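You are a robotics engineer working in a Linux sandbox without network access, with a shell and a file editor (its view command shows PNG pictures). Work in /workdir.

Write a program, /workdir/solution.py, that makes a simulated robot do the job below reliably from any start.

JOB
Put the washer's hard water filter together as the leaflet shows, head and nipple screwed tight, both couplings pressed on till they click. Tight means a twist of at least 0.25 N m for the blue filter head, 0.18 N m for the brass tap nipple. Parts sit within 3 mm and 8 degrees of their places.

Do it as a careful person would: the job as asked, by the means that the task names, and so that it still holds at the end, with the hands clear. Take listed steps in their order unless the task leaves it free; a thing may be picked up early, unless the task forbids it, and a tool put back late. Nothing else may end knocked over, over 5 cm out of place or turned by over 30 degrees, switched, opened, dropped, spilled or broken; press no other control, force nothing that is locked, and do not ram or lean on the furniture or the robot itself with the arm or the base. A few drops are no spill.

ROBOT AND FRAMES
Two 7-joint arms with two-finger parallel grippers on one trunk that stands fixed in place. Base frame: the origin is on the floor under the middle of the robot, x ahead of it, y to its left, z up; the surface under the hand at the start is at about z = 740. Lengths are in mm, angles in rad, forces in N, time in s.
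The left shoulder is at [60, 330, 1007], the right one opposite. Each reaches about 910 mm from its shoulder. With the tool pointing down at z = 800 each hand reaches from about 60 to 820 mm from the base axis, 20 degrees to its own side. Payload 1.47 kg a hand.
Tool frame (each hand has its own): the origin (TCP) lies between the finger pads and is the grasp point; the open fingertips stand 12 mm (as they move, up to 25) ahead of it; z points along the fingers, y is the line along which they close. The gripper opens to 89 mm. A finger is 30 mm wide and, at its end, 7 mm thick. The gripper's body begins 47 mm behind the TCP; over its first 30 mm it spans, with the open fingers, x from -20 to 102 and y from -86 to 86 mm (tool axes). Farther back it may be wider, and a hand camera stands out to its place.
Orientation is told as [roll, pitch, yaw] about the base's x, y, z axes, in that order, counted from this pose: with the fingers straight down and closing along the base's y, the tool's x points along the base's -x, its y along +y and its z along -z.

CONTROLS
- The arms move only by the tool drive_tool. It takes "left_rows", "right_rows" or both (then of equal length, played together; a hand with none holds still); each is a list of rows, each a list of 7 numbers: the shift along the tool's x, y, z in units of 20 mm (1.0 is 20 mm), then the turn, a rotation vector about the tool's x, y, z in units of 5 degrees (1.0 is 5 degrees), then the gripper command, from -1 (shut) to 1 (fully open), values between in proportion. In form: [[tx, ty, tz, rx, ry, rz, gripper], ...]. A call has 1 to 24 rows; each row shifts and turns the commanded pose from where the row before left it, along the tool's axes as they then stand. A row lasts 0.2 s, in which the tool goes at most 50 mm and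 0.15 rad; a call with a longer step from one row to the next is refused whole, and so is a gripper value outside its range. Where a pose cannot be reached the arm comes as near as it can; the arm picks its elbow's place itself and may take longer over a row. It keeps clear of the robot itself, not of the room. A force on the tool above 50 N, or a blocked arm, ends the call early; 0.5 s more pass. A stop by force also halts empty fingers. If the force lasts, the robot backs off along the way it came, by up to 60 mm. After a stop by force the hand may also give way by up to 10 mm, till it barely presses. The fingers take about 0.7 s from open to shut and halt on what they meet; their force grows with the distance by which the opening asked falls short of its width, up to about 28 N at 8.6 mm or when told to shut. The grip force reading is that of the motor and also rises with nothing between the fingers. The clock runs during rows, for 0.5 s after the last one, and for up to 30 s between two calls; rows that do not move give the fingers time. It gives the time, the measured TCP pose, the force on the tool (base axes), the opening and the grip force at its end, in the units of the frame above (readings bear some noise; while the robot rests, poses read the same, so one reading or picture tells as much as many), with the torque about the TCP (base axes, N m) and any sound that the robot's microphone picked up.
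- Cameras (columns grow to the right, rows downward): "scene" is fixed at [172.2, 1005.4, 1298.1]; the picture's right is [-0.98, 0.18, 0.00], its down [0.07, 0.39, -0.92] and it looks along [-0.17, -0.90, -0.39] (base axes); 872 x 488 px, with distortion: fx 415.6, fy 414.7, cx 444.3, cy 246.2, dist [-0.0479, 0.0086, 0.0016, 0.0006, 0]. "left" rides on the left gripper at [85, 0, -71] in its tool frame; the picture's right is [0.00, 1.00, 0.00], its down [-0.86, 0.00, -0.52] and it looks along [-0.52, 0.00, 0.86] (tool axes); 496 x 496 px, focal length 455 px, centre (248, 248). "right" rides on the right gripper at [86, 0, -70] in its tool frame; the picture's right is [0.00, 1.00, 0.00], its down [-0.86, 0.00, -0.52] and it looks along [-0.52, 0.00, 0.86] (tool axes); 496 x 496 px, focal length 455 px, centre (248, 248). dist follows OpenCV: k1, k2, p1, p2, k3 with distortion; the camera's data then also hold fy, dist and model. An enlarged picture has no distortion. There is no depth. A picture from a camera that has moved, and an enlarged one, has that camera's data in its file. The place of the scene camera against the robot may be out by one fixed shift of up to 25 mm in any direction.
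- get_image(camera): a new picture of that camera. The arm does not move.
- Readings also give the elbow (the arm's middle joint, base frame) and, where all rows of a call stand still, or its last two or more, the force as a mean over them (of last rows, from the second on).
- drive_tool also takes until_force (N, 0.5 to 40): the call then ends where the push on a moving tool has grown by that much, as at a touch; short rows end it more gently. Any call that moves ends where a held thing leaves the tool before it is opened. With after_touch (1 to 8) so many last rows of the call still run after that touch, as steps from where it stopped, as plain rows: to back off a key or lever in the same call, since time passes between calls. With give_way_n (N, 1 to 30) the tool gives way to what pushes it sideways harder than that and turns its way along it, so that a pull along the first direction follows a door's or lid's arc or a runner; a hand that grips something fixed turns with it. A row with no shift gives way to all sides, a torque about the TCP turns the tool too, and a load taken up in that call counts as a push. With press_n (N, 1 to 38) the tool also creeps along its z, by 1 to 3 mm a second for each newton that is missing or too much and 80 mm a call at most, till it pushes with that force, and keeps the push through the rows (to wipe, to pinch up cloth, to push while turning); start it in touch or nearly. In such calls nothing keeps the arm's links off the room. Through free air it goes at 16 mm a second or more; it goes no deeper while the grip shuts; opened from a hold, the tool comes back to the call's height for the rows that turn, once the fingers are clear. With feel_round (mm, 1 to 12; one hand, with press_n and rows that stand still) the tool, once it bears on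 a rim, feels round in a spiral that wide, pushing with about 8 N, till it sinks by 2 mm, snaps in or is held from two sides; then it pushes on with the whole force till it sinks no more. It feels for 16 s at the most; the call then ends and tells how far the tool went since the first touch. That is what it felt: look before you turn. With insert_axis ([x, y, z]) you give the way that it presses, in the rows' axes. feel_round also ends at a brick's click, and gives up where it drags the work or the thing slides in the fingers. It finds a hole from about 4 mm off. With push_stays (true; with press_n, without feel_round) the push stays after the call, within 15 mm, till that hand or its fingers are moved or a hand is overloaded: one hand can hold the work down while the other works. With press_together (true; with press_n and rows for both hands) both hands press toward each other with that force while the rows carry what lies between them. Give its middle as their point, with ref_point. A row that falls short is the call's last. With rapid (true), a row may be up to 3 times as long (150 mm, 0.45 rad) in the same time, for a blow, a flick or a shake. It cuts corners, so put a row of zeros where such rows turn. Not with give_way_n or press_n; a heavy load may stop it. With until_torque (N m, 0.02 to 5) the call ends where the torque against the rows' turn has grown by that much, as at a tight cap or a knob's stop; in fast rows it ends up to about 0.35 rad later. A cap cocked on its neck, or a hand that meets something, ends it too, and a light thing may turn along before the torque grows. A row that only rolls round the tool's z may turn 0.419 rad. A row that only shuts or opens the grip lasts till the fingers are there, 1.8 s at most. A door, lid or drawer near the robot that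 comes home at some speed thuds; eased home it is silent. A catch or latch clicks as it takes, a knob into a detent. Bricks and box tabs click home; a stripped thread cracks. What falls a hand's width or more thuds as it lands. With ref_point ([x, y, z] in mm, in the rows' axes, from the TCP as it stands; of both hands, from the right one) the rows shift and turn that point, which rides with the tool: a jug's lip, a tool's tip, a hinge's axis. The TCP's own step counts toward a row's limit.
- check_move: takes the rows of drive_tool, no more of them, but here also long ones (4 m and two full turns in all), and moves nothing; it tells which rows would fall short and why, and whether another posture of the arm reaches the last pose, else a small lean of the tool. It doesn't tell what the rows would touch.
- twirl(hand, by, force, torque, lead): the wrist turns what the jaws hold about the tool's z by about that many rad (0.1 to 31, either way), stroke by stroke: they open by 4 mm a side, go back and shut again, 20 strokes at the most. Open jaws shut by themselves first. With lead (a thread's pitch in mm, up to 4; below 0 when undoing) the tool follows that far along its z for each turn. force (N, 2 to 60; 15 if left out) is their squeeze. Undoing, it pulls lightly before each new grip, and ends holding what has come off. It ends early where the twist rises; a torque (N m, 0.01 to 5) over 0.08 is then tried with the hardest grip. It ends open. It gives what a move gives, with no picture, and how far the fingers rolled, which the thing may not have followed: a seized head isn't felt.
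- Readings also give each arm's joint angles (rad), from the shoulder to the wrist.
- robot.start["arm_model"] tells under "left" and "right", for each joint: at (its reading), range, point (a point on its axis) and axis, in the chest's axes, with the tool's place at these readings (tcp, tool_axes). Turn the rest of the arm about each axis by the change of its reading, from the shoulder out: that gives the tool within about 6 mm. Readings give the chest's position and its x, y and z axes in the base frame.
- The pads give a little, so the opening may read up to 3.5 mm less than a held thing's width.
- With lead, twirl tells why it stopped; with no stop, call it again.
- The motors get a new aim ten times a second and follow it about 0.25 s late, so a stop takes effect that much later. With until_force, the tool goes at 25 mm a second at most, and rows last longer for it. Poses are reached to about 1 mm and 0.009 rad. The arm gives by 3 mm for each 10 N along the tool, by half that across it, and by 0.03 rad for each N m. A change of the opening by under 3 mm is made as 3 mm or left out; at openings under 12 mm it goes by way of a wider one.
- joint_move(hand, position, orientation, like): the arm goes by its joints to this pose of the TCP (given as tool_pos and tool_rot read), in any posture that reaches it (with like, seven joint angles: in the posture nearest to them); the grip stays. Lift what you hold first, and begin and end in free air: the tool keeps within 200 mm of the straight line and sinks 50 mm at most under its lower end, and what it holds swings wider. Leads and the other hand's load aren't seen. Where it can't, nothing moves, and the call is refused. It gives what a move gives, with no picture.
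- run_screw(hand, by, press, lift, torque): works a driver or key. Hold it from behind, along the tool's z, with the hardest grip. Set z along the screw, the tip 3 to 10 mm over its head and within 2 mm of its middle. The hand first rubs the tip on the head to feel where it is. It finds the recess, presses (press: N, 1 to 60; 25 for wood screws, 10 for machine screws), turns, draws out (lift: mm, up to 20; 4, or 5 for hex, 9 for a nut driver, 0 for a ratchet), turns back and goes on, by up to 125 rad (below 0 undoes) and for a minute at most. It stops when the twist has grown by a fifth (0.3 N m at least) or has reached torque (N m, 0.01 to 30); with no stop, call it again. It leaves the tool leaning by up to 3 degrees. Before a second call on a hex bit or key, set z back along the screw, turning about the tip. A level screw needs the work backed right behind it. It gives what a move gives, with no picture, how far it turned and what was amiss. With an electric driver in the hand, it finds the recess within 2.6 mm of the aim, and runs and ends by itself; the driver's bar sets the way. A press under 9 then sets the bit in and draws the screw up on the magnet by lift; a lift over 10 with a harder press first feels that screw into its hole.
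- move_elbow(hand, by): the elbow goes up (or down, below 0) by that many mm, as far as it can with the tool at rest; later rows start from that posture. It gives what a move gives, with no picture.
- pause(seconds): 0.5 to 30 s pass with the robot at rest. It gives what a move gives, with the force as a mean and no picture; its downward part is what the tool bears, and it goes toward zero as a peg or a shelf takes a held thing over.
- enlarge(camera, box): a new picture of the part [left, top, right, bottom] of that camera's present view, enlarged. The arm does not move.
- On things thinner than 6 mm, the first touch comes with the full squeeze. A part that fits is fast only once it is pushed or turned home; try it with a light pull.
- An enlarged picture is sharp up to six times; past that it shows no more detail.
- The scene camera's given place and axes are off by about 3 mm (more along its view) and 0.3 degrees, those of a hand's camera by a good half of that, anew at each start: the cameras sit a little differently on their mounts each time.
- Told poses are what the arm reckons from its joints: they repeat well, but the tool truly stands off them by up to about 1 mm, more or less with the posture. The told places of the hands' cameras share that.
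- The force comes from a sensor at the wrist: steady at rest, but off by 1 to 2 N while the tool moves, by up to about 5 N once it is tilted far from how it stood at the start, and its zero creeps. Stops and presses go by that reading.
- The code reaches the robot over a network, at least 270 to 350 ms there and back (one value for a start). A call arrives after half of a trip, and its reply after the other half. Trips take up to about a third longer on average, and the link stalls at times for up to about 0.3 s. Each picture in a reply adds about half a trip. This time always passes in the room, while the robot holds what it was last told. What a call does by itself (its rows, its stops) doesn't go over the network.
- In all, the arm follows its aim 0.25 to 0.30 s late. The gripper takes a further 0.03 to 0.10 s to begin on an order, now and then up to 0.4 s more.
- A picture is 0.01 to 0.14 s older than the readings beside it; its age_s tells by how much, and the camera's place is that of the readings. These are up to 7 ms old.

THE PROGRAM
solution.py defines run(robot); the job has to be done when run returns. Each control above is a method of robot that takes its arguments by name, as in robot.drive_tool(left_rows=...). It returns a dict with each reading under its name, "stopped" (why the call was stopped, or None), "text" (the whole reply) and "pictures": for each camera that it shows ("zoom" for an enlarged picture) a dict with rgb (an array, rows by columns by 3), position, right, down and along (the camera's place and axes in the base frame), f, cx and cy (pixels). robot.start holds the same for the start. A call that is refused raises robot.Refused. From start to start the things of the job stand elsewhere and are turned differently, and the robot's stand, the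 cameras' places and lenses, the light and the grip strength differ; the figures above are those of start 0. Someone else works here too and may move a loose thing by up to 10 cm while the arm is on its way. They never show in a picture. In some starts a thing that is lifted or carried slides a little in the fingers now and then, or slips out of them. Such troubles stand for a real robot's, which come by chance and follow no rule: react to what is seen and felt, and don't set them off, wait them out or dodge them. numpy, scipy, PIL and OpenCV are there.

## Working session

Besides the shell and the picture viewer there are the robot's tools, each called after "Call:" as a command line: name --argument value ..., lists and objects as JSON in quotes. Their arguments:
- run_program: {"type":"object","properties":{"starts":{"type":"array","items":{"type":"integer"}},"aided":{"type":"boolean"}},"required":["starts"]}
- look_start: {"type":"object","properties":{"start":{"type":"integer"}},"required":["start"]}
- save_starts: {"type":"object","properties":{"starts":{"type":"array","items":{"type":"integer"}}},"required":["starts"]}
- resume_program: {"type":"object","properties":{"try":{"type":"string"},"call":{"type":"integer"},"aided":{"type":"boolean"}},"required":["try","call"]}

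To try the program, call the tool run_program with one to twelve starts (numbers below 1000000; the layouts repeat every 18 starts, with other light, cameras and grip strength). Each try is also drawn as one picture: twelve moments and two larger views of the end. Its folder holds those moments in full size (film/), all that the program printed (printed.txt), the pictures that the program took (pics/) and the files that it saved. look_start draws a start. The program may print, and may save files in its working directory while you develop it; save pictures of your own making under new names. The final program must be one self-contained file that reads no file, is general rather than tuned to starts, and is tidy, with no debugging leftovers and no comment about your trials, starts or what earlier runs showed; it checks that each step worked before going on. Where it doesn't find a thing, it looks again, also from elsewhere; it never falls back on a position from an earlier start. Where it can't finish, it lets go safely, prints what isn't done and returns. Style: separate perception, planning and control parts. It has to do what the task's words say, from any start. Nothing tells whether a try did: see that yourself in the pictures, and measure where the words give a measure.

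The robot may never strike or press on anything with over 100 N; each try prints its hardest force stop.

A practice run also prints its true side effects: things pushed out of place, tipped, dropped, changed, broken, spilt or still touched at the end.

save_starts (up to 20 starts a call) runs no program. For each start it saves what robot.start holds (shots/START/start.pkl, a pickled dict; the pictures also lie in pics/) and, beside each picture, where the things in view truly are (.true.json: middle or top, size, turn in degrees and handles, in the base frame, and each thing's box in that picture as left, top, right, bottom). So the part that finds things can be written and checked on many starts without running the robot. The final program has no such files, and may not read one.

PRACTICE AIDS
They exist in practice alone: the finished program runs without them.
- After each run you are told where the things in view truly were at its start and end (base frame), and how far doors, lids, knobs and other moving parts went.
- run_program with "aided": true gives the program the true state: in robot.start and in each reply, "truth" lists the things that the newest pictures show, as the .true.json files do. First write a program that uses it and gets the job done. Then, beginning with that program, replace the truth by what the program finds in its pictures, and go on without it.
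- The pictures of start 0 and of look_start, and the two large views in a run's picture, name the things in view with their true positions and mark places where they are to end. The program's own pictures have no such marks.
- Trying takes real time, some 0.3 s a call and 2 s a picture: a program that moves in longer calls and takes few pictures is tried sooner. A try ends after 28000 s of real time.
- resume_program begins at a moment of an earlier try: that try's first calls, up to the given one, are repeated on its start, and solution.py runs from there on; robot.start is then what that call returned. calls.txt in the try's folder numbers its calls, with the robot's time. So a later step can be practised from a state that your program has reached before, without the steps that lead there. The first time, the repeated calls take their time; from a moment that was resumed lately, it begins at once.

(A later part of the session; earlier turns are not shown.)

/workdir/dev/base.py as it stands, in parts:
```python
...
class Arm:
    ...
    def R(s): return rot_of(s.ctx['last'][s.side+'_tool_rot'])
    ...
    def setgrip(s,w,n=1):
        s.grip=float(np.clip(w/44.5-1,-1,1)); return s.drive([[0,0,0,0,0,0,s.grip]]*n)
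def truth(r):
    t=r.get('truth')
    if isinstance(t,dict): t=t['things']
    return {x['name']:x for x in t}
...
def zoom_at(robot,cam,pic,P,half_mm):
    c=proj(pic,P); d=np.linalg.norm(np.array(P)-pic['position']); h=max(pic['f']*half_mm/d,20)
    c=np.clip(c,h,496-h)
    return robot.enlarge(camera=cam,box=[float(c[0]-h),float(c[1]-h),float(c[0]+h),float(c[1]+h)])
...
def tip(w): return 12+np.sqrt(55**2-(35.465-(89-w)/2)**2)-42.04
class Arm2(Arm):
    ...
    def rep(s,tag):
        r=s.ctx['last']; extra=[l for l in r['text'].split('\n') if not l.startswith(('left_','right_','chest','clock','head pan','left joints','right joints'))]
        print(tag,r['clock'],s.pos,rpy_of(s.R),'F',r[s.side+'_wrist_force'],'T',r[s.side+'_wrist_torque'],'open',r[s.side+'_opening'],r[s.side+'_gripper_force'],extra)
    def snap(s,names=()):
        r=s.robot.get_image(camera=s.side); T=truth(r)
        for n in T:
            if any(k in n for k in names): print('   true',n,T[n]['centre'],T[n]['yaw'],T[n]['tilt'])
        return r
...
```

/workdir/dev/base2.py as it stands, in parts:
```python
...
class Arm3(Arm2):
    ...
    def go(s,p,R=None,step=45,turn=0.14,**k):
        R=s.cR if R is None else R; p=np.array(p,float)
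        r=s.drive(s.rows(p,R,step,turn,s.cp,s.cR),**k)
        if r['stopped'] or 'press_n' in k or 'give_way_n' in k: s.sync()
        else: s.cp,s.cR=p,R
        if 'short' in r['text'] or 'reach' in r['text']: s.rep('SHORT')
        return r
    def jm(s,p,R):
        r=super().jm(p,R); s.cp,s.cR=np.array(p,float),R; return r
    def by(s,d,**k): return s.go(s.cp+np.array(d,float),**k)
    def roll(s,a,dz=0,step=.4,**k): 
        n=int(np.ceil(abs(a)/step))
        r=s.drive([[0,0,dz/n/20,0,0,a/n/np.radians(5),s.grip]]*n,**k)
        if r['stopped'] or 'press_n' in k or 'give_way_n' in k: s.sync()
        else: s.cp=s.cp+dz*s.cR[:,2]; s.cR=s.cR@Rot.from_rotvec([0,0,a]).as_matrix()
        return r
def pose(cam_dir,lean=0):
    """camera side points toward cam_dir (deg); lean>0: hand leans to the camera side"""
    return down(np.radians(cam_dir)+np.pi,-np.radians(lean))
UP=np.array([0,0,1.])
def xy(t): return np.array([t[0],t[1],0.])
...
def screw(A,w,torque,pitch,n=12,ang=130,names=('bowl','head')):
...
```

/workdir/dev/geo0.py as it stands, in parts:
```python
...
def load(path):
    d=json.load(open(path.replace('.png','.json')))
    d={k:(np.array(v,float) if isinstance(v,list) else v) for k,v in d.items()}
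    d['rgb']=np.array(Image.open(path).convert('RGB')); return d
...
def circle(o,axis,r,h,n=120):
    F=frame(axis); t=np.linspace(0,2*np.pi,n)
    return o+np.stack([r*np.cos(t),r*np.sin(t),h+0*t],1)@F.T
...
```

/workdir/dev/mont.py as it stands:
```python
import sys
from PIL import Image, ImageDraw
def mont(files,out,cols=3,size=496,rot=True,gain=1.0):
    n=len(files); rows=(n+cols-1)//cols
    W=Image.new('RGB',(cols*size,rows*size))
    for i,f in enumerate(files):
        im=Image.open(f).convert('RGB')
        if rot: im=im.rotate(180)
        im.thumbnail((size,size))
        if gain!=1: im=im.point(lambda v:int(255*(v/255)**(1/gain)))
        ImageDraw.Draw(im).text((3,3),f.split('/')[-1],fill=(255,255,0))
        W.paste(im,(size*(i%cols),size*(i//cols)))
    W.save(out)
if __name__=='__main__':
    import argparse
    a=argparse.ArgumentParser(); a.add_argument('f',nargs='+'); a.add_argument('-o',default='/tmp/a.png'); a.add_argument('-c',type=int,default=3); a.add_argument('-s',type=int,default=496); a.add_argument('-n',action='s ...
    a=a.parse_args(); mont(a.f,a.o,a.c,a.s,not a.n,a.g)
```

Call:
resume_program --try "010_start3" --call 111 --aided true

```text
start 3: the program ran to its end; ended at 286 s after 81 calls; force stops 0; side effects: filter bowl is still touched; picture: runs/014_start3/film.png
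truly, at the start (base frame, mm): clear filter bowl middle [427.0, -190.0, 791.0], turned 178.0 degrees; steel strainer middle [597.0, -159.0, 746.0], turned -6.0 degrees; white pleated cartridge middle [421.0, 139.0, 758.0], turned 92.0 degrees; green divider middle [458.0, 62.0, 746.0], turned -132.0 degrees; orange descaler cartridge middle [541.0, 236.0, 753.0], turned -10.0 degrees; black sealing ring middle [571.0, 31.0, 755.0], turned -74.0 degrees; red screen washer middle [475.0, -271.0, 747.0], turned -19.0 degrees; blue filter head middle [404.0, -81.0, 755.0], turned -97.0 degrees; brass tap nipple middle [616.0, -211.0, 754.0], turned 177.0 degrees; yellow hose coupling middle [438.0, -383.0, 752.0], turned 170.0 degrees; grey hose coupling middle [586.0, -359.0, 752.0], turned -152.0 degrees; wooden ring rest middle [571.0, 31.0, 746.0], turned -74.0 degrees; leaflet middle [825.0, -19.0, 873.0], turned -70.0 degrees
truly, at the end (base frame, mm): clear filter bowl middle [499.0, -121.0, 791.0], turned 89.0 degrees; steel strainer middle [499.0, -141.0, 758.0], turned -88.0 degrees; white pleated cartridge middle [499.0, -142.0, 782.0], turned -28.0 degrees; black sealing ring middle [498.0, -141.0, 828.0], turned -122.0 degrees; red screen washer middle [475.0, -271.0, 747.0], turned -19.0 degrees; blue filter head middle [499.0, -141.0, 846.0], turned -106.0 degrees; yellow hose coupling middle [438.0, -383.0, 752.0], turned 170.0 degrees; grey hose coupling middle [586.0, -359.0, 752.0], turned -152.0 degrees; wooden ring rest middle [573.0, 32.0, 746.0], turned -74.0 degrees; leaflet middle [825.0, -19.0, 873.0], turned -70.0 degrees
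true clear filter bowl [500.0, -121.0, 791.0] 90.0 0
   true blue filter head [500.0, -141.0, 852.0] -128.0 0
stroke 229.6 [ 499.7 -140.9  865.5] [0.01 0.01 0.88] F [-0.2, -1.6, 2.8] T [0.18, 0.15, 0.04] open 54.8 27.8 []
   L [-1.5, -0.4, 0.4] [0.24, -0.15, 0.06]
stroke 237.5 [ 499.9 -141.   864.2] [0.   0.01 0.88] F [-0.2, -0.4, 2.4] T [0.01, -0.01, -0.01] open 54.5 27.7 []
   L [-0.4, -0.8, 0.4] [0.3, -0.05, -0.03]
   true clear filter bowl [500.0, -121.0, 791.0] 90.0 0
   true blue filter head [500.0, -140.0, 850.0] -28.0 0
stroke 245.8 [ 499.9 -140.5  863. ] [0.01 0.   0.88] F [0.0, 0.3, 3.0] T [0.09, 0.18, 0.04] open 54.8 28.2 []
   L [-0.3, -2.0, -0.1] [0.23, -0.33, 0.01]
stroke 253.6 [ 499.8 -140.5  861.8] [0.   0.   0.88] F [0.0, -0.4, 2.7] T [0.01, 0.14, -0.03] open 54.8 27.7 []
   L [-0.4, -1.2, -0.1] [0.35, -0.24, 0.1]
   true clear filter bowl [500.0, -121.0, 791.0] 90.0 0
   true blue filter head [500.0, -141.0, 848.0] 72.0 0
stroke 261.9 [ 499.4 -141.   860.6] [0.   0.01 0.88] F [0.0, 0.0, 1.6] T [-0.08, -0.21, 0.03] open 54.8 27.9 []
   L [-1.4, -0.6, 1.1] [0.33, -0.04, -0.03]
stopped stopped in row 6 (right hand): the torque grew by the amount asked; the commanded pose is now the measured one
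stroke 268.5 [ 499.4 -140.8  859.9] [0.01 0.01 2.31] F [0.2, -0.7, 0.5] T [-0.14, -0.1, -0.12] open 54.8 27.4 ['stopped in row 6 (right hand): the torque grew by the amount asked; the commanded pose is now the measured one']
   L [-1.3, -1.9, 0.1] [0.34, -0.18, 0.14]
   true clear filter bowl [499.0, -121.0, 791.0] 90.0 0
   true blue filter head [499.0, -141.0, 847.0] -99.0 0
more 271.2 [ 499.3 -140.9  859.9] [0.01 0.   2.29] F [0.7, -0.6, 0.0] T [-0.02, -0.02, 0.1] open 54.8 28.3 []
more 273.6 [ 499.1 -141.   859.8] [0.01 0.   2.25] F [-0.4, -0.7, 0.2] T [0.0, -0.1, 0.13] open 54.8 27.7 []
more 275.9 [ 499.  -141.1  859.8] [0.01 0.   2.22] F [-0.4, -0.5, 0.1] T [-0.04, 0.01, 0.24] open 54.8 27.5 []
more 278.2 [ 498.9 -141.4  859.9] [0.01 0.   2.19] F [-0.1, -0.3, 0.1] T [0.02, -0.09, 0.36] open 54.8 28.0 []
more 280.5 [ 498.5 -140.5  860. ] [0.01 0.   2.15] F [-0.8, -0.8, 0.0] T [-0.02, -0.13, 0.35] open 54.5 27.4 []
more 282.8 [ 498.5 -140.7  860.1] [0.01 0.   2.12] F [-1.7, -0.4, 0.0] T [-0.04, -0.14, 0.45] open 54.5 28.0 []
   true clear filter bowl [499.0, -121.0, 791.0] 89.0 0
   true blue filter head [499.0, -141.0, 847.0] -107.0 0
   true clear filter bowl [499.0, -121.0, 791.0] 89.0 0
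   true blue filter head [499.0, -141.0, 846.0] -106.0 0
```

```bash
cd /workdir; cat runs/014_start3/printed.txt | cut -c1-260; tail -3 runs/014_start3/calls.txt | cut -c1-200
```

```text
jm right e 0.0 dq [-0.03 -0.    0.03  0.01  0.01 -0.01 -0.01] dp [0.  0.1 0. ] dt 4.0 None
bowl grip 163.7 [ 447.1 -190.6  837.2] [0.   0.   3.14] F [-0.9, -0.4, 0.2] T [-0.01, -0.04, -0.01] open 54.8 25.4 []
stopped stopped in row 8 (right hand): the force on the tool changed by as much as was asked; the commanded pose now lies on the row's line, as far along as the tool got
down 171.4 [ 500.3 -140.   837.4] [0.   0.   1.61] F [-0.3, 0.2, -2.3] T [-0.04, -0.05, 0.0] open 54.8 24.8 ["stopped in row 8 (right hand): the force on the tool changed by as much as was asked; the commanded pose now lies on the row's line, as far along as t
   true clear filter bowl [501.0, -120.0, 791.0] 90.0 0
   true black sealing ring [501.0, -140.0, 828.0] -121.0 0
   true wooden ring rest [573.0, 32.0, 746.0] -74.0 0
jm right e 0.0 dq [-0.13 -0.    0.13  0.    0.01 -0.   -0.01] dp [-0.6 -0.1  0.4] dt 3.0 None
head grip 180.3 [404.1 -81.2 767.4] [0.   0.   3.14] F [-0.4, 0.1, -0.2] T [-0.01, -0.04, 0.0] open 54.5 27.7 []
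stopped stopped in row 6 (right hand): the force on the tool changed by as much as was asked; the commanded pose now lies on the row's line, as far along as the tool got
head on 186.5 [ 500.5 -140.6  869.5] [-0.    0.    3.14] F [-0.2, 0.0, 0.3] T [0.12, -0.06, 0.0] open 54.5 28.1 ["stopped in row 6 (right hand): the force on the tool changed by as much as was asked; the commanded pose now lies on the row's line, as far along 
   true clear filter bowl [500.0, -121.0, 791.0] 90.0 0
   true blue filter head [500.0, -141.0, 855.0] -98.0 0
jm left e 0.0 dq [-0.03  0.    0.04  0.   -0.01 -0.01  0.01] dp [ 0.5   0.09 -0.15] dt 4.9 None
hold 198.8 [500.  -87.6 768. ] [ 0.   -0.52 -1.57] F [-1.0, 0.5, 0.3] T [0.09, -0.09, 0.05] open 58.0 28.2 []
   true clear filter bowl [500.0, -121.0, 791.0] 90.0 0
   true blue filter head [500.0, -141.0, 855.0] -98.0 0
stroke 204.7 [ 499.9 -141.   868.9] [0.   0.01 0.87] F [-0.9, -3.2, 2.6] T [-0.03, 0.03, 0.05] open 54.5 27.9 []
   L [-0.3, 0.6, 0.1] [0.22, -0.07, 0.05]
   true clear filter bowl [500.0, -121.0, 791.0] 90.0 0
   true blue filter head [500.0, -141.0, 854.0] 132.0 0
stroke 213.3 [ 499.9 -141.   868.2] [0.01 0.01 0.88] F [0.4, -0.8, 2.2] T [0.01, 0.02, 0.01] open 54.5 27.5 []
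   L [-0.4, -0.7, 0.0] [0.25, -0.09, 0.03]
stroke 221.1 [ 499.4 -141.   867.1] [0.   0.01 0.87] F [-0.1, -2.6, 3.9] T [0.1, 0.21, 0.0] open 54.8 27.9 []
   L [-1.8, 0.3, 1.0] [0.3, -0.11, 0.04]
   true clear filter bowl [500.0, -121.0, 791.0] 90.0 0
   true blue filter head [500.0, -141.0, 852.0] -128.0 0
stroke 229.6 [ 499.7 -140.9  865.5] [0.01 0.01 0.88] F [-0.2, -1.6, 2.8] T [0.18, 0.15, 0.04] open 54.8 27.8 []
   L [-1.5, -0.4, 0.4] [0.24, -0.15, 0.06]
stroke 237.5 [ 499.9 -141.   864.2] [0.   0.01 0.88] F [-0.2, -0.4, 2.4] T [0.01, -0.01, -0.01] open 54.5 27.7 []
   L [-0.4, -0.8, 0.4] [0.3, -0.05, -0.03]
   true clear filter bowl [500.0, -121.0, 791.0] 90.0 0
   true blue filter head [500.0, -140.0, 850.0] -28.0 0
stroke 245.8 [ 499.9 -140.5  863. ] [0.01 0.   0.88] F [0.0, 0.3, 3.0] T [0.09, 0.18, 0.04] open 54.8 28.2 []
   L [-0.3, -2.0, -0.1] [0.23, -0.33, 0.01]
stroke 253.6 [ 499.8 -140.5  861.8] [0.   0.   0.88] F [0.0, -0.4, 2.7] T [0.01, 0.14, -0.03] open 54.8 27.7 []
   L [-0.4, -1.2, -0.1] [0.35, -0.24, 0.1]
   true clear filter bowl [500.0, -121.0, 791.0] 90.0 0
   true blue filter head [500.0, -141.0, 848.0] 72.0 0
stroke 261.9 [ 499.4 -141.   860.6] [0.   0.01 0.88] F [0.0, 0.0, 1.6] T [-0.08, -0.21, 0.03] open 54.8 27.9 []
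   L [-1.4, -0.6, 1.1] [0.33, -0.04, -0.03]
stopped stopped in row 6 (right hand): the torque grew by the amount asked; the commanded pose is now the measured one
stroke 268.5 [ 499.4 -140.8  859.9] [0.01 0.01 2.31] F [0.2, -0.7, 0.5] T [-0.14, -0.1, -0.12] open 54.8 27.4 ['stopped in row 6 (right hand): the torque grew by the amount asked; the commanded pose is now the measured one']
   L [-1.3, -1.9, 0.1] [0.34, -0.18, 0.14]
   true clear filter bowl [499.0, -121.0, 791.0] 90.0 0
   true blue filter head [499.0, -141.0, 847.0] -99.0 0
more 271.2 [ 499.3 -140.9  859.9] [0.01 0.   2.29] F [0.7, -0.6, 0.0] T [-0.02, -0.02, 0.1] open 54.8 28.3 []
more 273.6 [ 499.1 -141.   859.8] [0.01 0.   2.25] F [-0.4, -0.7, 0.2] T [0.0, -0.1, 0.13] open 54.8 27.7 []
more 275.9 [ 499.  -141.1  859.8] [0.01 0.   2.22] F [-0.4, -0.5, 0.1] T [-0.04, 0.01, 0.24] open 54.8 27.5 []
more 278.2 [ 498.9 -141.4  859.9] [0.01 0.   2.19] F [-0.1, -0.3, 0.1] T [0.02, -0.09, 0.36] open 54.8 28.0 []
more 280.5 [ 498.5 -140.5  860. ] [0.01 0.   2.15] F [-0.8, -0.8, 0.0] T [-0.02, -0.13, 0.35] open 54.5 27.4 []
more 282.8 [ 498.5 -140.7  860.1] [0.01 0.   2.12] F [-1.7, -0.4, 0.0] T [-0.04, -0.14, 0.45] open 54.5 28.0 []
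   true clear filter bowl [499.0, -121.0, 791.0] 89.0 0
   true blue filter head [499.0, -141.0, 847.0] -107.0 0
   true clear filter bowl [499.0, -121.0, 791.0] 89.0 0
   true blue filter head [499.0, -141.0, 846.0] -106.0 0
190 284.5 s drive_tool
191 285.7 s drive_tool
192 286.0 s get_image
```

```bash
cd /workdir; cat >> dev/base2.py <<'EOF'
def zoom(A,P,h):
    r=A.robot.get_image(camera=A.side); zoom_at(A.robot,A.side,r['pictures'][A.side],P,h); return truth(r)
def standup(A,c,head,L,Fs,tilt,w,spot,lean2,name,rad):
    """c centre, head heading deg of axis (toward top)"""
    a=np.array([np.cos(np.radians(head))*np.sin(np.radians(tilt)),np.sin(np.radians(head))*np.sin(np.radians(tilt)),np.cos(np.radians(tilt))])
    o=np.array(c,float)-a*L/2; R=pose(head+180,-60); F=o+a*Fs; F[2]=740+2+15*np.sin(np.radians(60)); p=F-tip(w)*R[:,2]
    A.jm(p+UP*110,R); A.setgrip(w+20); A.go(p-25*R[:,2]+UP*5,step=25); zoom(A,c,45); A.go(p,step=5,until_force=5); A.rep('at'); A.setgrip(w-15); A.rep('grip')
    ot=R.T@(o-p)
    A.by([0,0,40],step=20); R2=pose(head+180,lean2); p2=np.array(spot,float)-R2@ot
    A.go(p2+UP*35,R2); zoom(A,A.cp+R2[:,2]*20,45); A.go(p2+UP*8,step=15); A.by([0,0,-12],step=2,until_force=2); A.rep('stood'); print('   expected',p2)
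    A.setgrip(w+16); A.go(A.cp-40*R2[:,2],step=15); A.by([0,0,50]); A.snap([name])
EOF
cat dev/base.py dev/base2.py > solution.py; cat >> solution.py <<'EOF'
def run(robot):
    ctx={'last':robot.start}
    L=Arm3(robot,'left',ctx);A=Arm3(robot,'right',ctx); L.grip=40/44.5-1
    ax=np.array([498.8,-141,0])
    A.go(ax+UP*930,pose(-90,0)); zoom(A,ax+UP*855,40)
    A.go([475,-271,930]); A.setgrip(28); A.go([475,-271,800]); zoom(A,[475,-271,745],25)
    A.go([475,-271,745.5+tip(11)],step=10); A.setgrip(4); A.rep('washer grip')
    A.go([475,-271,910]); A.go(ax+UP*905); zoom(A,ax+UP*870,30)
    A.go(ax+UP*(862+8+tip(11)),step=10); A.by([0,0,-10],step=1.5,until_force=3); A.rep('washer in'); print('expected',862+tip(11))
    A.setgrip(20); A.by([0,0,40]); T=zoom(A,ax+UP*860,30); A.snap(['washer','head'])
    A.by([0,-100,30])
    standup(A,[616,-211,754],177,38,11,92,28,[590,-270,740],32,'nipple',14)
    T=truth(A.snap()); c=xy(T['brass tap nipple']['centre'])
    A.jm(c+UP*850,pose(0,0)); zoom(A,c+UP*759,35); A.setgrip(46); A.go(c+UP*(752.5+tip(28)),step=15); A.setgrip(10); A.rep('nipple grip')
    A.go(c+UP*920); A.go(ax+UP*915); zoom(A,ax+UP*875,35); A.go(ax+UP*(862+3+12.5+tip(28)),step=10); A.by([0,0,-14],step=1.5,until_force=3); A.rep('nipple in')
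    A.snap(['nipple','washer'])
    screw(A,28,.14,1.8,n=16,names=('nipple','head'))
    for k in range(8):
        A.roll(np.radians(2),step=.2); r=robot.pause(seconds=.5); ctx['last']=r; A.rep('more')
        if abs(r['right_wrist_torque'][2])>.3: break
    A.snap(['nipple','head','washer'])
    A.setgrip(44); A.by([0,0,50]); zoom(A,ax+UP*870,35)
EOF
```

```text
(no output)
```

Call:
resume_program --try "014_start3" --call 192 --aided true

```text
start 3: the program ran to its end; ended at 510 s after 147 calls; force stops 0; side effects: filter bowl is still touched; picture: runs/015_start3/film.png
truly, at the start (base frame, mm): clear filter bowl middle [427.0, -190.0, 791.0], turned 178.0 degrees; steel strainer middle [597.0, -159.0, 746.0], turned -6.0 degrees; white pleated cartridge middle [421.0, 139.0, 758.0], turned 92.0 degrees; green divider middle [458.0, 62.0, 746.0], turned -132.0 degrees; orange descaler cartridge middle [541.0, 236.0, 753.0], turned -10.0 degrees; black sealing ring middle [571.0, 31.0, 755.0], turned -74.0 degrees; red screen washer middle [475.0, -271.0, 747.0], turned -19.0 degrees; blue filter head middle [404.0, -81.0, 755.0], turned -97.0 degrees; brass tap nipple middle [616.0, -211.0, 754.0], turned 177.0 degrees; yellow hose coupling middle [438.0, -383.0, 752.0], turned 170.0 degrees; grey hose coupling middle [586.0, -359.0, 752.0], turned -152.0 degrees; wooden ring rest middle [571.0, 31.0, 746.0], turned -74.0 degrees; leaflet middle [825.0, -19.0, 873.0], turned -70.0 degrees
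truly, at the end (base frame, mm): clear filter bowl middle [500.0, -116.0, 791.0], turned 89.0 degrees; steel strainer middle [500.0, -136.0, 758.0], turned -87.0 degrees; white pleated cartridge middle [500.0, -136.0, 782.0], turned -27.0 degrees; green divider middle [500.0, -136.0, 806.0], turned 115.0 degrees; black sealing ring middle [500.0, -136.0, 828.0], turned -121.0 degrees; red screen washer middle [500.0, -136.0, 857.0], turned -19.0 degrees; blue filter head middle [500.0, -136.0, 846.0], turned -106.0 degrees; brass tap nipple middle [505.0, -313.0, 754.0], turned 143.0 degrees; yellow hose coupling middle [438.0, -383.0, 752.0], turned 170.0 degrees; grey hose coupling middle [590.0, -359.0, 752.0], turned -92.0 degrees; wooden ring rest middle [573.0, 32.0, 746.0], turned -74.0 degrees; leaflet middle [825.0, -19.0, 873.0], turned -70.0 degrees
 far: 63 N', 'stops so far: 2']
   L [0.4, 0.3, -0.4] [0.33, 0.0, 0.01]
stopped stopped in row 1 (right hand): the held thing left the tool; the commanded pose is now the measured one
stroke 473.5 [ 499.9 -141.   887. ] [0.   0.   0.88] F [-0.5, -1.3, 2.7] T [-0.08, -0.05, 0.01] open 13.2 0.0 ['hardest press of base, trunk or arm so far: 63 N', 'stops so far: 2']
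   L [0.2, -0.9, -0.6] [0.28, -0.05, 0.01]
   true blue filter head [500.0, -136.0, 846.0] -106.0 0
   true brass tap nipple [505.0, -313.0, 754.0] 143.0 114
stroke 483.1 [ 500.9 -141.1  886.9] [ 0.   -0.    0.89] F [0.8, -1.0, 3.8] T [-0.06, -0.1, 0.02] open 13.2 0.1 ['hardest press of base, trunk or arm so far: 63 N', 'stops so far: 2']
   L [-0.7, -0.3, -0.5] [0.2, -0.06, 0.0]
   true blue filter head [500.0, -136.0, 846.0] -106.0 0
   true brass tap nipple [505.0, -313.0, 754.0] 143.0 114
more 489.8 [ 499.9 -139.8  884.5] [-0.01  0.    3.13] F [-0.3, 0.3, -0.4] T [-0.05, -0.05, 0.01] open 38.0 0.2 ['hardest press of base, trunk or arm so far: 63 N', 'stops so far: 2']
more 492.1 [ 499.9 -139.7  884.5] [-0.01  0.    3.09] F [-0.3, 0.3, -0.3] T [-0.04, -0.05, 0.01] open 38.0 0.1 ['hardest press of base, trunk or arm so far: 63 N', 'stops so far: 2']
more 494.4 [ 499.9 -139.7  884.5] [-0.01  0.    3.05] F [-0.2, 0.4, -0.4] T [-0.06, -0.04, 0.01] open 38.0 0.1 ['hardest press of base, trunk or arm so far: 63 N', 'stops so far: 2']
more 496.7 [ 500.  -139.8  884.5] [-0.01  0.    3.02] F [-0.2, 0.3, -0.4] T [-0.03, -0.04, 0.02] open 38.0 0.1 ['hardest press of base, trunk or arm so far: 63 N', 'stops so far: 2']
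more 499.0 [ 500.  -139.8  884.5] [-0.01  0.    2.98] F [-0.3, 0.5, -0.5] T [-0.07, -0.05, 0.01] open 38.0 0.2 ['hardest press of base, trunk or arm so far: 63 N', 'stops so far: 2']
more 501.3 [ 500.  -139.7  884.5] [-0.01  0.    2.95] F [-0.2, 0.3, -0.3] T [-0.05, -0.04, 0.01] open 38.0 0.1 ['hardest press of base, trunk or arm so far: 63 N', 'stops so far: 2']
more 503.6 [ 500.  -139.8  884.5] [-0.01  0.    2.92] F [-0.3, 0.4, -0.2] T [-0.05, -0.06, 0.02] open 38.0 0.0 ['hardest press of base, trunk or arm so far: 63 N', 'stops so far: 2']
more 505.9 [ 500.  -139.8  884.5] [-0.01  0.    2.88] F [-0.2, 0.4, -0.3] T [-0.06, -0.03, 0.01] open 38.0 0.1 ['hardest press of base, trunk or arm so far: 63 N', 'stops so far: 2']
   true red screen washer [500.0, -136.0, 857.0] -19.0 0
   true blue filter head [500.0, -136.0, 846.0] -106.0 0
   true brass tap nipple [505.0, -313.0, 754.0] 143.0 114
```

```bash
cd /workdir; cat runs/015_start3/printed.txt | cut -c1-200; tail -3 runs/015_start3/calls.txt | cut -c1-200; ls runs/015_start3/pics | grep zoom
```

```text
washer grip 298.0 [ 474.9 -270.7  770.6] [-0.    0.    1.57] F [-0.5, 0.3, -0.1] T [-0.04, -0.07, 0.01] open 11.2 16.6 []
stopped stopped in row 7 (right hand): the force on the tool changed by as much as was asked; the commanded pose now lies on the row's line, as far along as the tool got
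washer in 305.5 [ 499.4 -140.4  886.9] [0.   0.   1.57] F [-0.7, 0.3, 0.7] T [-0.05, -0.06, 0.02] open 11.2 16.0 ["stopped in row 7 (right hand): the force on the tool changed by as much as was asked;
expected 886.8462803895472
   true red screen washer [499.0, -140.0, 857.0] -21.0 0
   true blue filter head [499.0, -141.0, 846.0] -106.0 0
jm right e 0.0 dq [ 0.02  0.   -0.02 -0.    0.    0.   -0.  ] dp [ 0.01  0.4  -0.56] dt 3.8 None
stopped stopped in row 2 (right hand): the force on the tool changed by as much as was asked; the commanded pose now lies on the row's line, as far along as the tool got
at 319.5 [ 583.4 -214.2  786.1] [-0.04  1.02  3.07] F [-1.3, -0.1, -0.2] T [-0.02, -0.12, 0.04] open 48.0 0.0 ["stopped in row 2 (right hand): the force on the tool changed by as much as was asked; th
grip 321.0 [ 583.5 -214.3  786.3] [-0.04  1.03  3.07] F [-1.2, 0.3, -0.2] T [-0.04, -0.12, 0.01] open 13.2 0.1 []
stopped stopped in row 8 (right hand): the arm was blocked; the commanded pose is now the measured one
stopped stopped in row 4 (right hand): the arm was blocked (forearm on something outside); the commanded pose is now the measured one
stood 329.8 [ 601.8 -250.   800.8] [0.   0.23 3.1 ] F [-0.6, 0.5, -0.1] T [-0.06, -0.08, 0.0] open 13.2 0.1 ['the right forearm leant on something, up to 22 N', 'hardest press of base, trunk or arm so
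   expected [ 603.8  -270.72  771.95]
   true brass tap nipple [616.0, -211.0, 754.0] 177.0 92
jm right e 0.0 dq [-0.   -0.    0.01  0.   -0.01 -0.    0.01] dp [0.6 0.  0.2] dt 2.8 None
nipple grip 342.2 [ 615.8 -210.9  777.1] [0.   0.   3.14] F [-0.5, 0.4, -0.2] T [-0.06, -0.06, 0.02] open 28.1 27.9 ['hardest press of base, trunk or arm so far: 63 N', 'stops so far: 2']
stopped stopped in row 5 (right hand): the force on the tool changed by as much as was asked; the commanded pose now lies on the row's line, as far along as the tool got
nipple in 349.5 [ 498.6 -140.8  899.2] [ 0.    0.   -3.14] F [-0.3, 0.0, 0.3] T [-0.04, -0.07, 0.02] open 27.6 28.0 ['hardest press of base, trunk or arm so far: 63 N', 'stops so far: 2', "stopped in 
   true red screen washer [500.0, -135.0, 857.0] -23.0 0
   true brass tap nipple [499.0, -141.0, 876.0] 166.0 92
stroke 354.2 [ 498.7 -141.3  898.8] [-0.    0.    0.87] F [-0.7, 0.0, 2.9] T [-0.08, -0.03, 0.0] open 27.6 27.4 ['hardest press of base, trunk or arm so far: 63 N', 'stops so far: 2']
   L [0.1, -1.8, -0.2] [0.24, -0.03, 0.03]
   true blue filter head [500.0, -136.0, 846.0] -106.0 0
   true brass tap nipple [503.0, -140.0, 874.0] 140.0 112
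stroke 362.8 [ 497.3 -137.6  905.6] [0.   0.   0.88] F [-9.6, -0.1, 15.9] T [-0.03, 0.2, 0.01] open 24.4 28.2 ['hardest press of base, trunk or arm so far: 63 N', 'stops so far: 2']
   L [3.4, -0.8, -0.2] [0.32, 0.51, 0.29]
stroke 371.9 [ 498.7 -140.9  895.6] [0.   0.   0.87] F [-0.4, 0.3, -0.4] T [-0.05, -0.07, 0.02] open 12.4 0.0 ['hardest press of base, trunk or arm so far: 63 N', 'stops so far: 2']
   L [0.5, -2.1, -0.2] [0.29, -0.06, 0.02]
   true blue filter head [500.0, -136.0, 846.0] -106.0 0
   true brass tap nipple [505.0, -313.0, 754.0] 143.0 114
stroke 380.4 [ 499.  -141.3  894.4] [ 0.   -0.    0.87] F [-0.3, 0.3, -0.3] T [-0.04, -0.05, 0.02] open 12.4 0.3 ['hardest press of base, trunk or arm so far: 63 N', 'stops so far: 2']
   L [0.1, -2.3, -0.2] [0.3, -0.05, -0.01]
stroke 388.4 [ 498.6 -140.7  893.1] [-0.   -0.    0.88] F [-0.4, 0.5, -0.1] T [-0.07, -0.06, 0.01] open 12.4 0.0 ['hardest press of base, trunk or arm so far: 63 N', 'stops so far: 2']
   L [0.2, -2.2, -0.2] [0.23, -0.05, 0.05]
   true blue filter head [500.0, -136.0, 846.0] -106.0 0
   true brass tap nipple [505.0, -313.0, 754.0] 143.0 114
stroke 396.7 [ 498.9 -141.1  891.9] [-0.   -0.    0.87] F [-0.3, 0.5, -0.2] T [-0.07, -0.06, 0.02] open 12.4 0.1 ['hardest press of base, trunk or arm so far: 63 N', 'stops so far: 2']
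   L [0.0, -2.4, -0.2] [0.28, -0.06, 0.02]
stroke 404.6 [ 498.8 -140.9  890.7] [-0.   -0.    0.88] F [-0.2, 0.3, -0.1] T [-0.03, -0.03, 0.02] open 12.4 0.1 ['hardest press of base, trunk or arm so far: 63 N', 'stops so far: 2']
   L [0.1, -2.2, -0.2] [0.25, -0.05, 0.03]
   true blue filter head [500.0, -136.0, 846.0] -106.0 0
   true brass tap nipple [505.0, -313.0, 754.0] 143.0 114
stroke 413.2 [ 499.1 -140.6  889.6] [-0.   -0.    0.88] F [-0.4, 0.3, -0.3] T [-0.05, -0.07, 0.02] open 12.4 0.1 ['hardest press of base, trunk or arm so far: 63 N', 'stops so far: 2']
   L [0.2, -2.4, -0.2] [0.29, -0.04, -0.01]
stroke 421.2 [ 499.3 -140.8  888.5] [-0.    0.    0.88] F [-0.3, 0.4, -0.3] T [-0.06, -0.05, 0.01] open 12.4 0.1 ['hardest press of base, trunk or arm so far: 63 N', 'stops so far: 2']
   L [0.1, -2.3, -0.2] [0.28, -0.04, 0.0]
   true blue filter head [500.0, -136.0, 846.0] -106.0 0
   true brass tap nipple [505.0, -313.0, 754.0] 143.0 114
stroke 429.5 [ 498.9 -140.8  887.1] [0.   0.   0.88] F [-0.3, 0.4, -0.3] T [-0.05, -0.04, 0.02] open 12.4 0.1 ['hardest press of base, trunk or arm so far: 63 N', 'stops so far: 2']
   L [-0.1, -2.3, -0.5] [0.26, -0.05, 0.03]
stroke 437.4 [ 498.9 -141.8  886.7] [-0.    0.    0.88] F [0.1, -1.1, 2.2] T [-0.11, -0.04, 0.02] open 12.4 0.1 ['hardest press of base, trunk or arm so far: 63 N', 'stops so far: 2']
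   L [-0.3, -1.7, -0.3] [0.25, -0.07, 0.05]
   true blue filter head [500.0, -136.0, 846.0] -106.0 0
   true brass tap nipple [505.0, -313.0, 754.0] 143.0 114
stroke 446.2 [ 499.3 -141.2  887.1] [ 0.   -0.    0.88] F [-0.9, -1.0, 4.9] T [-0.07, -0.02, 0.06] open 13.2 0.0 ['hardest press of base, trunk or arm so far: 63 N', 'stops so far: 2']
   L [0.7, -0.7, -0.4] [0.22, -0.05, 0.04]
stopped stopped in row 1 (right hand): the held thing left the tool; the commanded pose is now the measured one
stroke 455.4 [ 499.3 -141.1  887. ] [0.   0.   0.88] F [-0.9, -0.2, 2.6] T [-0.04, -0.04, 0.04] open 13.2 0.1 ['hardest press of base, trunk or arm so far: 63 N', 'stops so far: 2']
   L [0.6, -2.0, -0.5] [0.27, -0.02, 0.02]
   true blue filter head [500.0, -136.0, 846.0] -106.0 0
   true brass tap nipple [505.0, -313.0, 754.0] 143.0 114
stroke 464.1 [ 499.2 -140.3  887. ] [0.   0.   0.88] F [-1.8, 0.2, 5.2] T [-0.04, -0.02, 0.05] open 13.2 0.1 ['hardest press of base, trunk or arm so far: 63 N', 'stops so far: 2']
   L [0.4, 0.3, -0.4] [0.33, 0.0, 0.01]
stopped stopped in row 1 (right hand): the held thing left the tool; the commanded pose is now the measured one
stroke 473.5 [ 499.9 -141.   887. ] [0.   0.   0.88] F [-0.5, -1.3, 2.7] T [-0.08, -0.05, 0.01] open 13.2 0.0 ['hardest press of base, trunk or arm so far: 63 N', 'stops so far: 2']
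   L [0.2, -0.9, -0.6] [0.28, -0.05, 0.01]
   true blue filter head [500.0, -136.0, 846.0] -106.0 0
   true brass tap nipple [505.0, -313.0, 754.0] 143.0 114
stroke 483.1 [ 500.9 -141.1  886.9] [ 0.   -0.    0.89] F [0.8, -1.0, 3.8] T [-0.06, -0.1, 0.02] open 13.2 0.1 ['hardest press of base, trunk or arm so far: 63 N', 'stops so far: 2']
   L [-0.7, -0.3, -0.5] [0.2, -0.06, 0.0]
   true blue filter head [500.0, -136.0, 846.0] -106.0 0
   true brass tap nipple [505.0, -313.0, 754.0] 143.0 114
more 489.8 [ 499.9 -139.8  884.5] [-0.01  0.    3.13] F [-0.3, 0.3, -0.4] T [-0.05, -0.05, 0.01] open 38.0 0.2 ['hardest press of base, trunk or arm so far: 63 N', 'stops so far: 2']
more 492.1 [ 499.9 -139.7  884.5] [-0.01  0.    3.09] F [-0.3, 0.3, -0.3] T [-0.04, -0.05, 0.01] open 38.0 0.1 ['hardest press of base, trunk or arm so far: 63 N', 'stops so far: 2']
more 494.4 [ 499.9 -139.7  884.5] [-0.01  0.    3.05] F [-0.2, 0.4, -0.4] T [-0.06, -0.04, 0.01] open 38.0 0.1 ['hardest press of base, trunk or arm so far: 63 N', 'stops so far: 2']
more 496.7 [ 500.  -139.8  884.5] [-0.01  0.    3.02] F [-0.2, 0.3, -0.4] T [-0.03, -0.04, 0.02] open 38.0 0.1 ['hardest press of base, trunk or arm so far: 63 N', 'stops so far: 2']
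more 499.0 [ 500.  -139.8  884.5] [-0.01  0.    2.98] F [-0.3, 0.5, -0.5] T [-0.07, -0.05, 0.01] open 38.0 0.2 ['hardest press of base, trunk or arm so far: 63 N', 'stops so far: 2']
more 501.3 [ 500.  -139.7  884.5] [-0.01  0.    2.95] F [-0.2, 0.3, -0.3] T [-0.05, -0.04, 0.01] open 38.0 0.1 ['hardest press of base, trunk or arm so far: 63 N', 'stops so far: 2']
more 503.6 [ 500.  -139.8  884.5] [-0.01  0.    2.92] F [-0.3, 0.4, -0.2] T [-0.05, -0.06, 0.02] open 38.0 0.0 ['hardest press of base, trunk or arm so far: 63 N', 'stops so far: 2']
more 505.9 [ 500.  -139.8  884.5] [-0.01  0.    2.88] F [-0.2, 0.4, -0.3] T [-0.06, -0.03, 0.01] open 38.0 0.1 ['hardest press of base, trunk or arm so far: 63 N', 'stops so far: 2']
   true red screen washer [500.0, -136.0, 857.0] -19.0 0
   true blue filter head [500.0, -136.0, 846.0] -106.0 0
   true brass tap nipple [505.0, -313.0, 754.0] 143.0 114
337 508.9 s drive_tool
338 509.1 s get_image
339 509.6 s enlarge
236_zoom.json
236_zoom.png
241_zoom.json
241_zoom.png
248_zoom.json
248_zoom.png
254_zoom.json
254_zoom.png
262_zoom.json
262_zoom.png
268_zoom.json
268_zoom.png
279_zoom.json
279_zoom.png
286_zoom.json
286_zoom.png
390_zoom.json
390_zoom.png
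```

View /workdir/runs/015_start3/film.png

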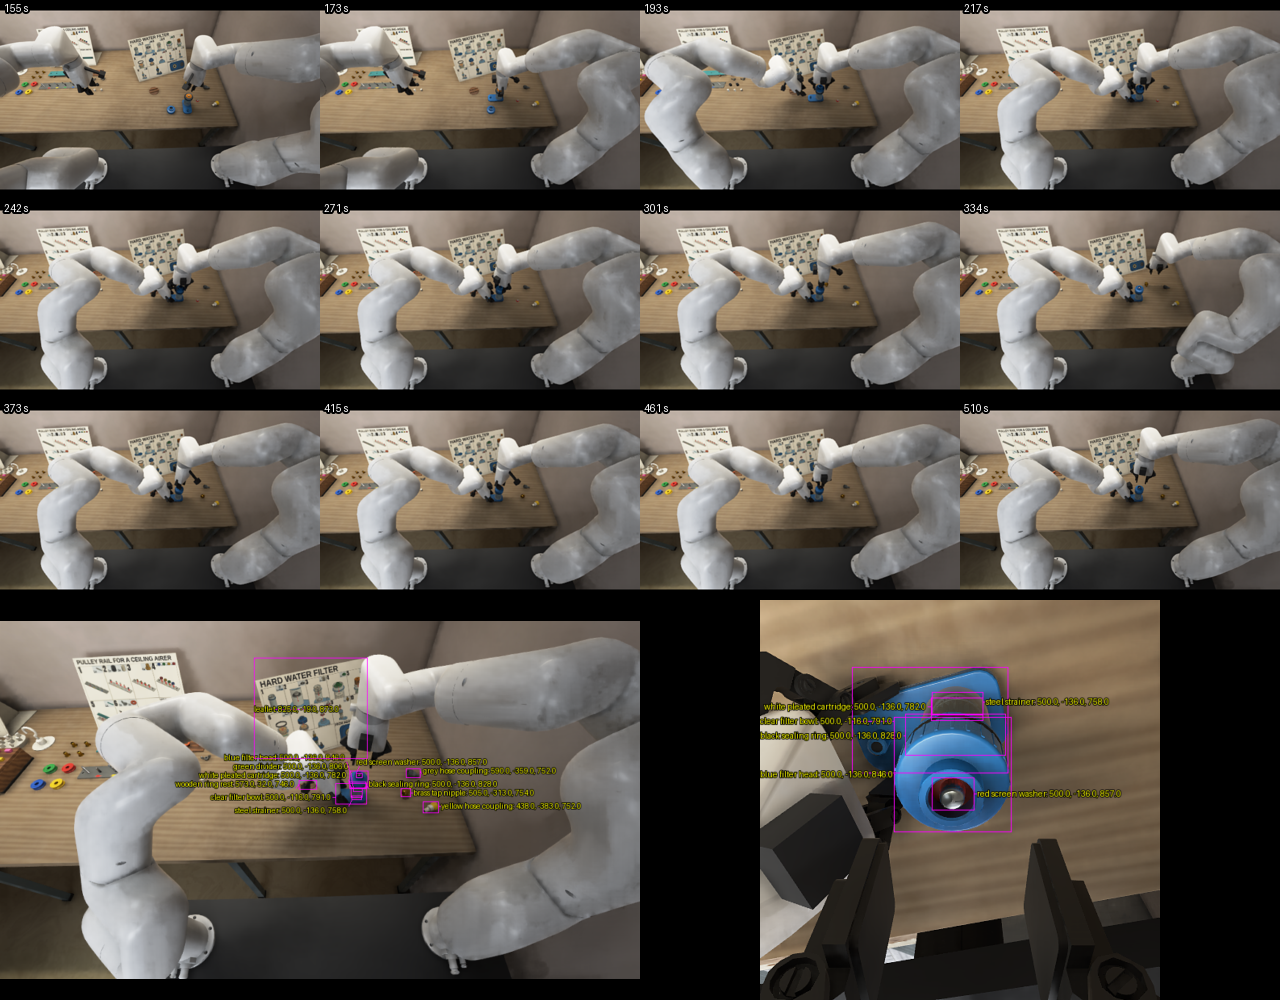

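```bash
cd /workdir; python3 dev/mont.py runs/015_start3/pics/{236,241,248,254,262,268}_zoom.png -c 3 -s 400; sed -n 193,235p runs/015_start3/calls.txt | tr '\n' ';'; ls runs/015_start3/film
```

```text
193 288.7 s drive_tool;194 289.0 s get_image;195 289.4 s enlarge;196 291.0 s drive_tool;197 292.5 s drive_tool;198 293.9 s drive_tool;199 294.2 s get_image;200 294.6 s enlarge;201 296.2 s drive_tool;202 298.0 s drive_tool;203 299.6 s drive_tool;204 301.1 s drive_tool;205 301.4 s get_image;206 301.8 s enlarge;207 303.1 s drive_tool;208 305.5 s drive_tool;209 306.7 s drive_tool;210 307.8 s drive_tool;211 308.1 s get_image;212 308.5 s enlarge;213 308.9 s get_image;214 310.5 s drive_tool;215 314.3 s joint_move;216 315.8 s drive_tool;217 317.4 s drive_tool;218 317.7 s get_image;219 318.1 s enlarge;220 319.5 s drive_tool;221 321.0 s drive_tool;222 322.2 s drive_tool;223 325.2 s drive_tool;224 325.4 s get_image;225 325.9 s enlarge;226 327.8 s drive_tool;227 329.8 s drive_tool;228 331.0 s drive_tool;229 332.5 s drive_tool;230 333.7 s drive_tool;231 334.0 s get_image;232 334.4 s get_image;233 336.5 s joint_move;234 336.8 s get_image;235 337.2 s enlarge;00_155s.png
01_173s.png
02_193s.png
03_217s.png
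04_242s.png
05_271s.png
06_301s.png
07_334s.png
08_373s.png
09_415s.png
10_461s.png
11_510s.png
```

View /tmp/a.png

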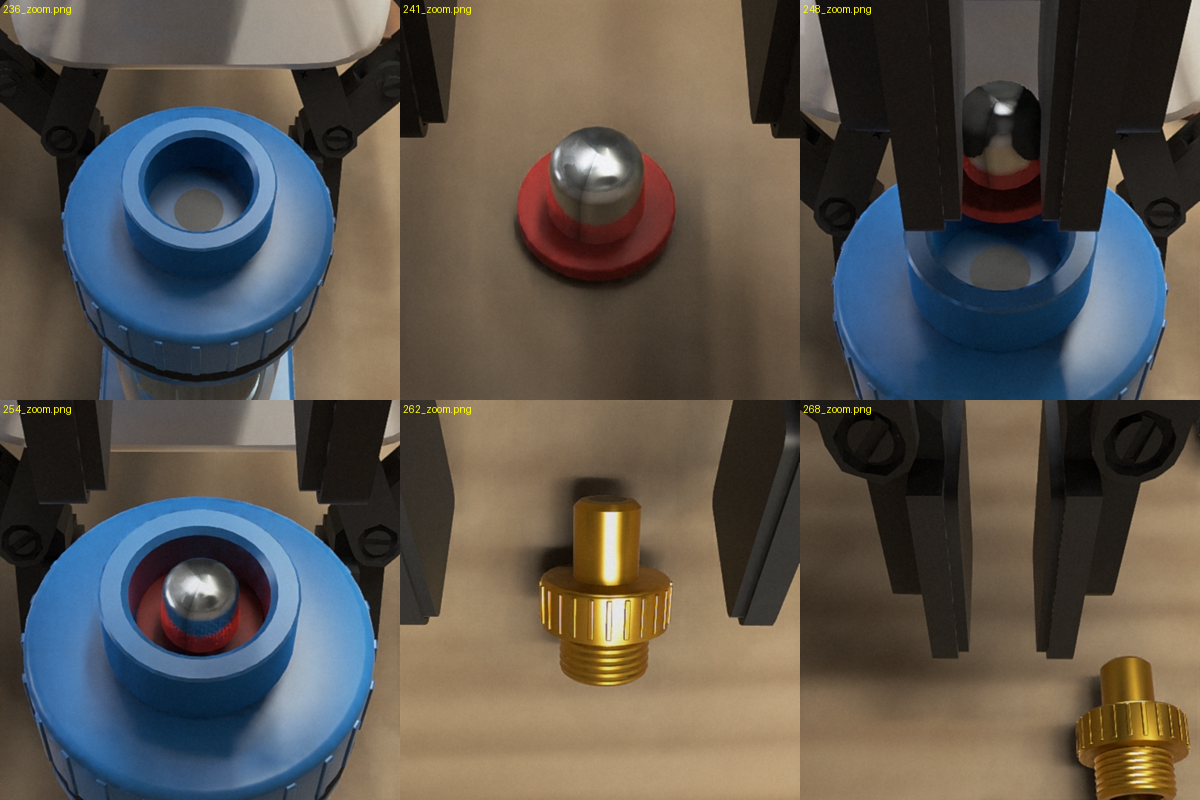

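```bash
cd /workdir; cat > dev/layouts.py <<'EOF'
import json,glob,numpy as np,cv2
def things(s):
    T={}
    for f in glob.glob(f'/workdir/shots/{s}/pics/*.true.json'):
        for t in json.load(open(f))['things']: T[t['name']+('' if t['name'] not in ('leaflet',) else str(round(t['centre'][1])))]=t
    return T
COL={'bowl':(255,120,0),'strainer':(120,120,120),'pleated':(220,220,220),'divider':(0,200,0),'orange':(0,130,255),'sealing':(0,0,0),'screen':(0,0,255),'filter head':(255,0,0),'nipple':(0,160,190),'yellow hose':(0,230,230),'grey hose':(90,60,90),'rest':(40,80,130),'leaflet':(100,180,100)}
if __name__=='__main__':
    W=[]
    for s in range(18):
        im=np.full((300,380,3),255,np.uint8); k=.36
        P=lambda x,y:(int(170-y*k),int(330-x*k))
        for sg in (1,-1): cv2.circle(im,P(60,330*sg),int(715*k),(200,200,255),1)
        for x in (300,400,500,600,700,800): cv2.line(im,P(x,450),P(x,-600),(235,235,235),1)
        for y in range(-600,401,200): cv2.line(im,P(200,y),P(900,y),(235,235,235) if y else (180,180,180),1)
        for n,t in things(s).items():
            c=next((v for q,v in COL.items() if q in n),(200,0,200)); x,y,_=t['centre']; a=np.radians(t['yaw'])
            if 'bowl' in n or 'leaflet' in n:
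                u=np.array([np.cos(a),np.sin(a)]);v=np.array([-u[1],u[0]])
                pts=[P(*(np.array([x,y])+u*i*t['size'][0]/2+v*j*t['size'][1]/2)) for i,j in((1,1),(1,-1),(-1,-1),(-1,1))]
                cv2.polylines(im,[np.array(pts)],True,c,2)
                if 'bowl' in n: cv2.circle(im,P(*(np.array([x,y])-20*u)),int(27*k),c,-1)
            else: cv2.circle(im,P(x,y),int(max(t['size'][:2])/2*k),c,-1 if 'rest' not in n else 1)
        cv2.putText(im,str(s),(3,290),0,.6,(0,0,0),2); cv2.rectangle(im,(0,0),(379,299),(0,0,0),1); W.append(im)
    W+= [W[0]*0]*2
    cv2.imwrite('/tmp/a.png',np.vstack([np.hstack(W[i*4:i*4+4]) for i in range(5)]))
EOF
python3 dev/layouts.py
```

```text
(no output)
```

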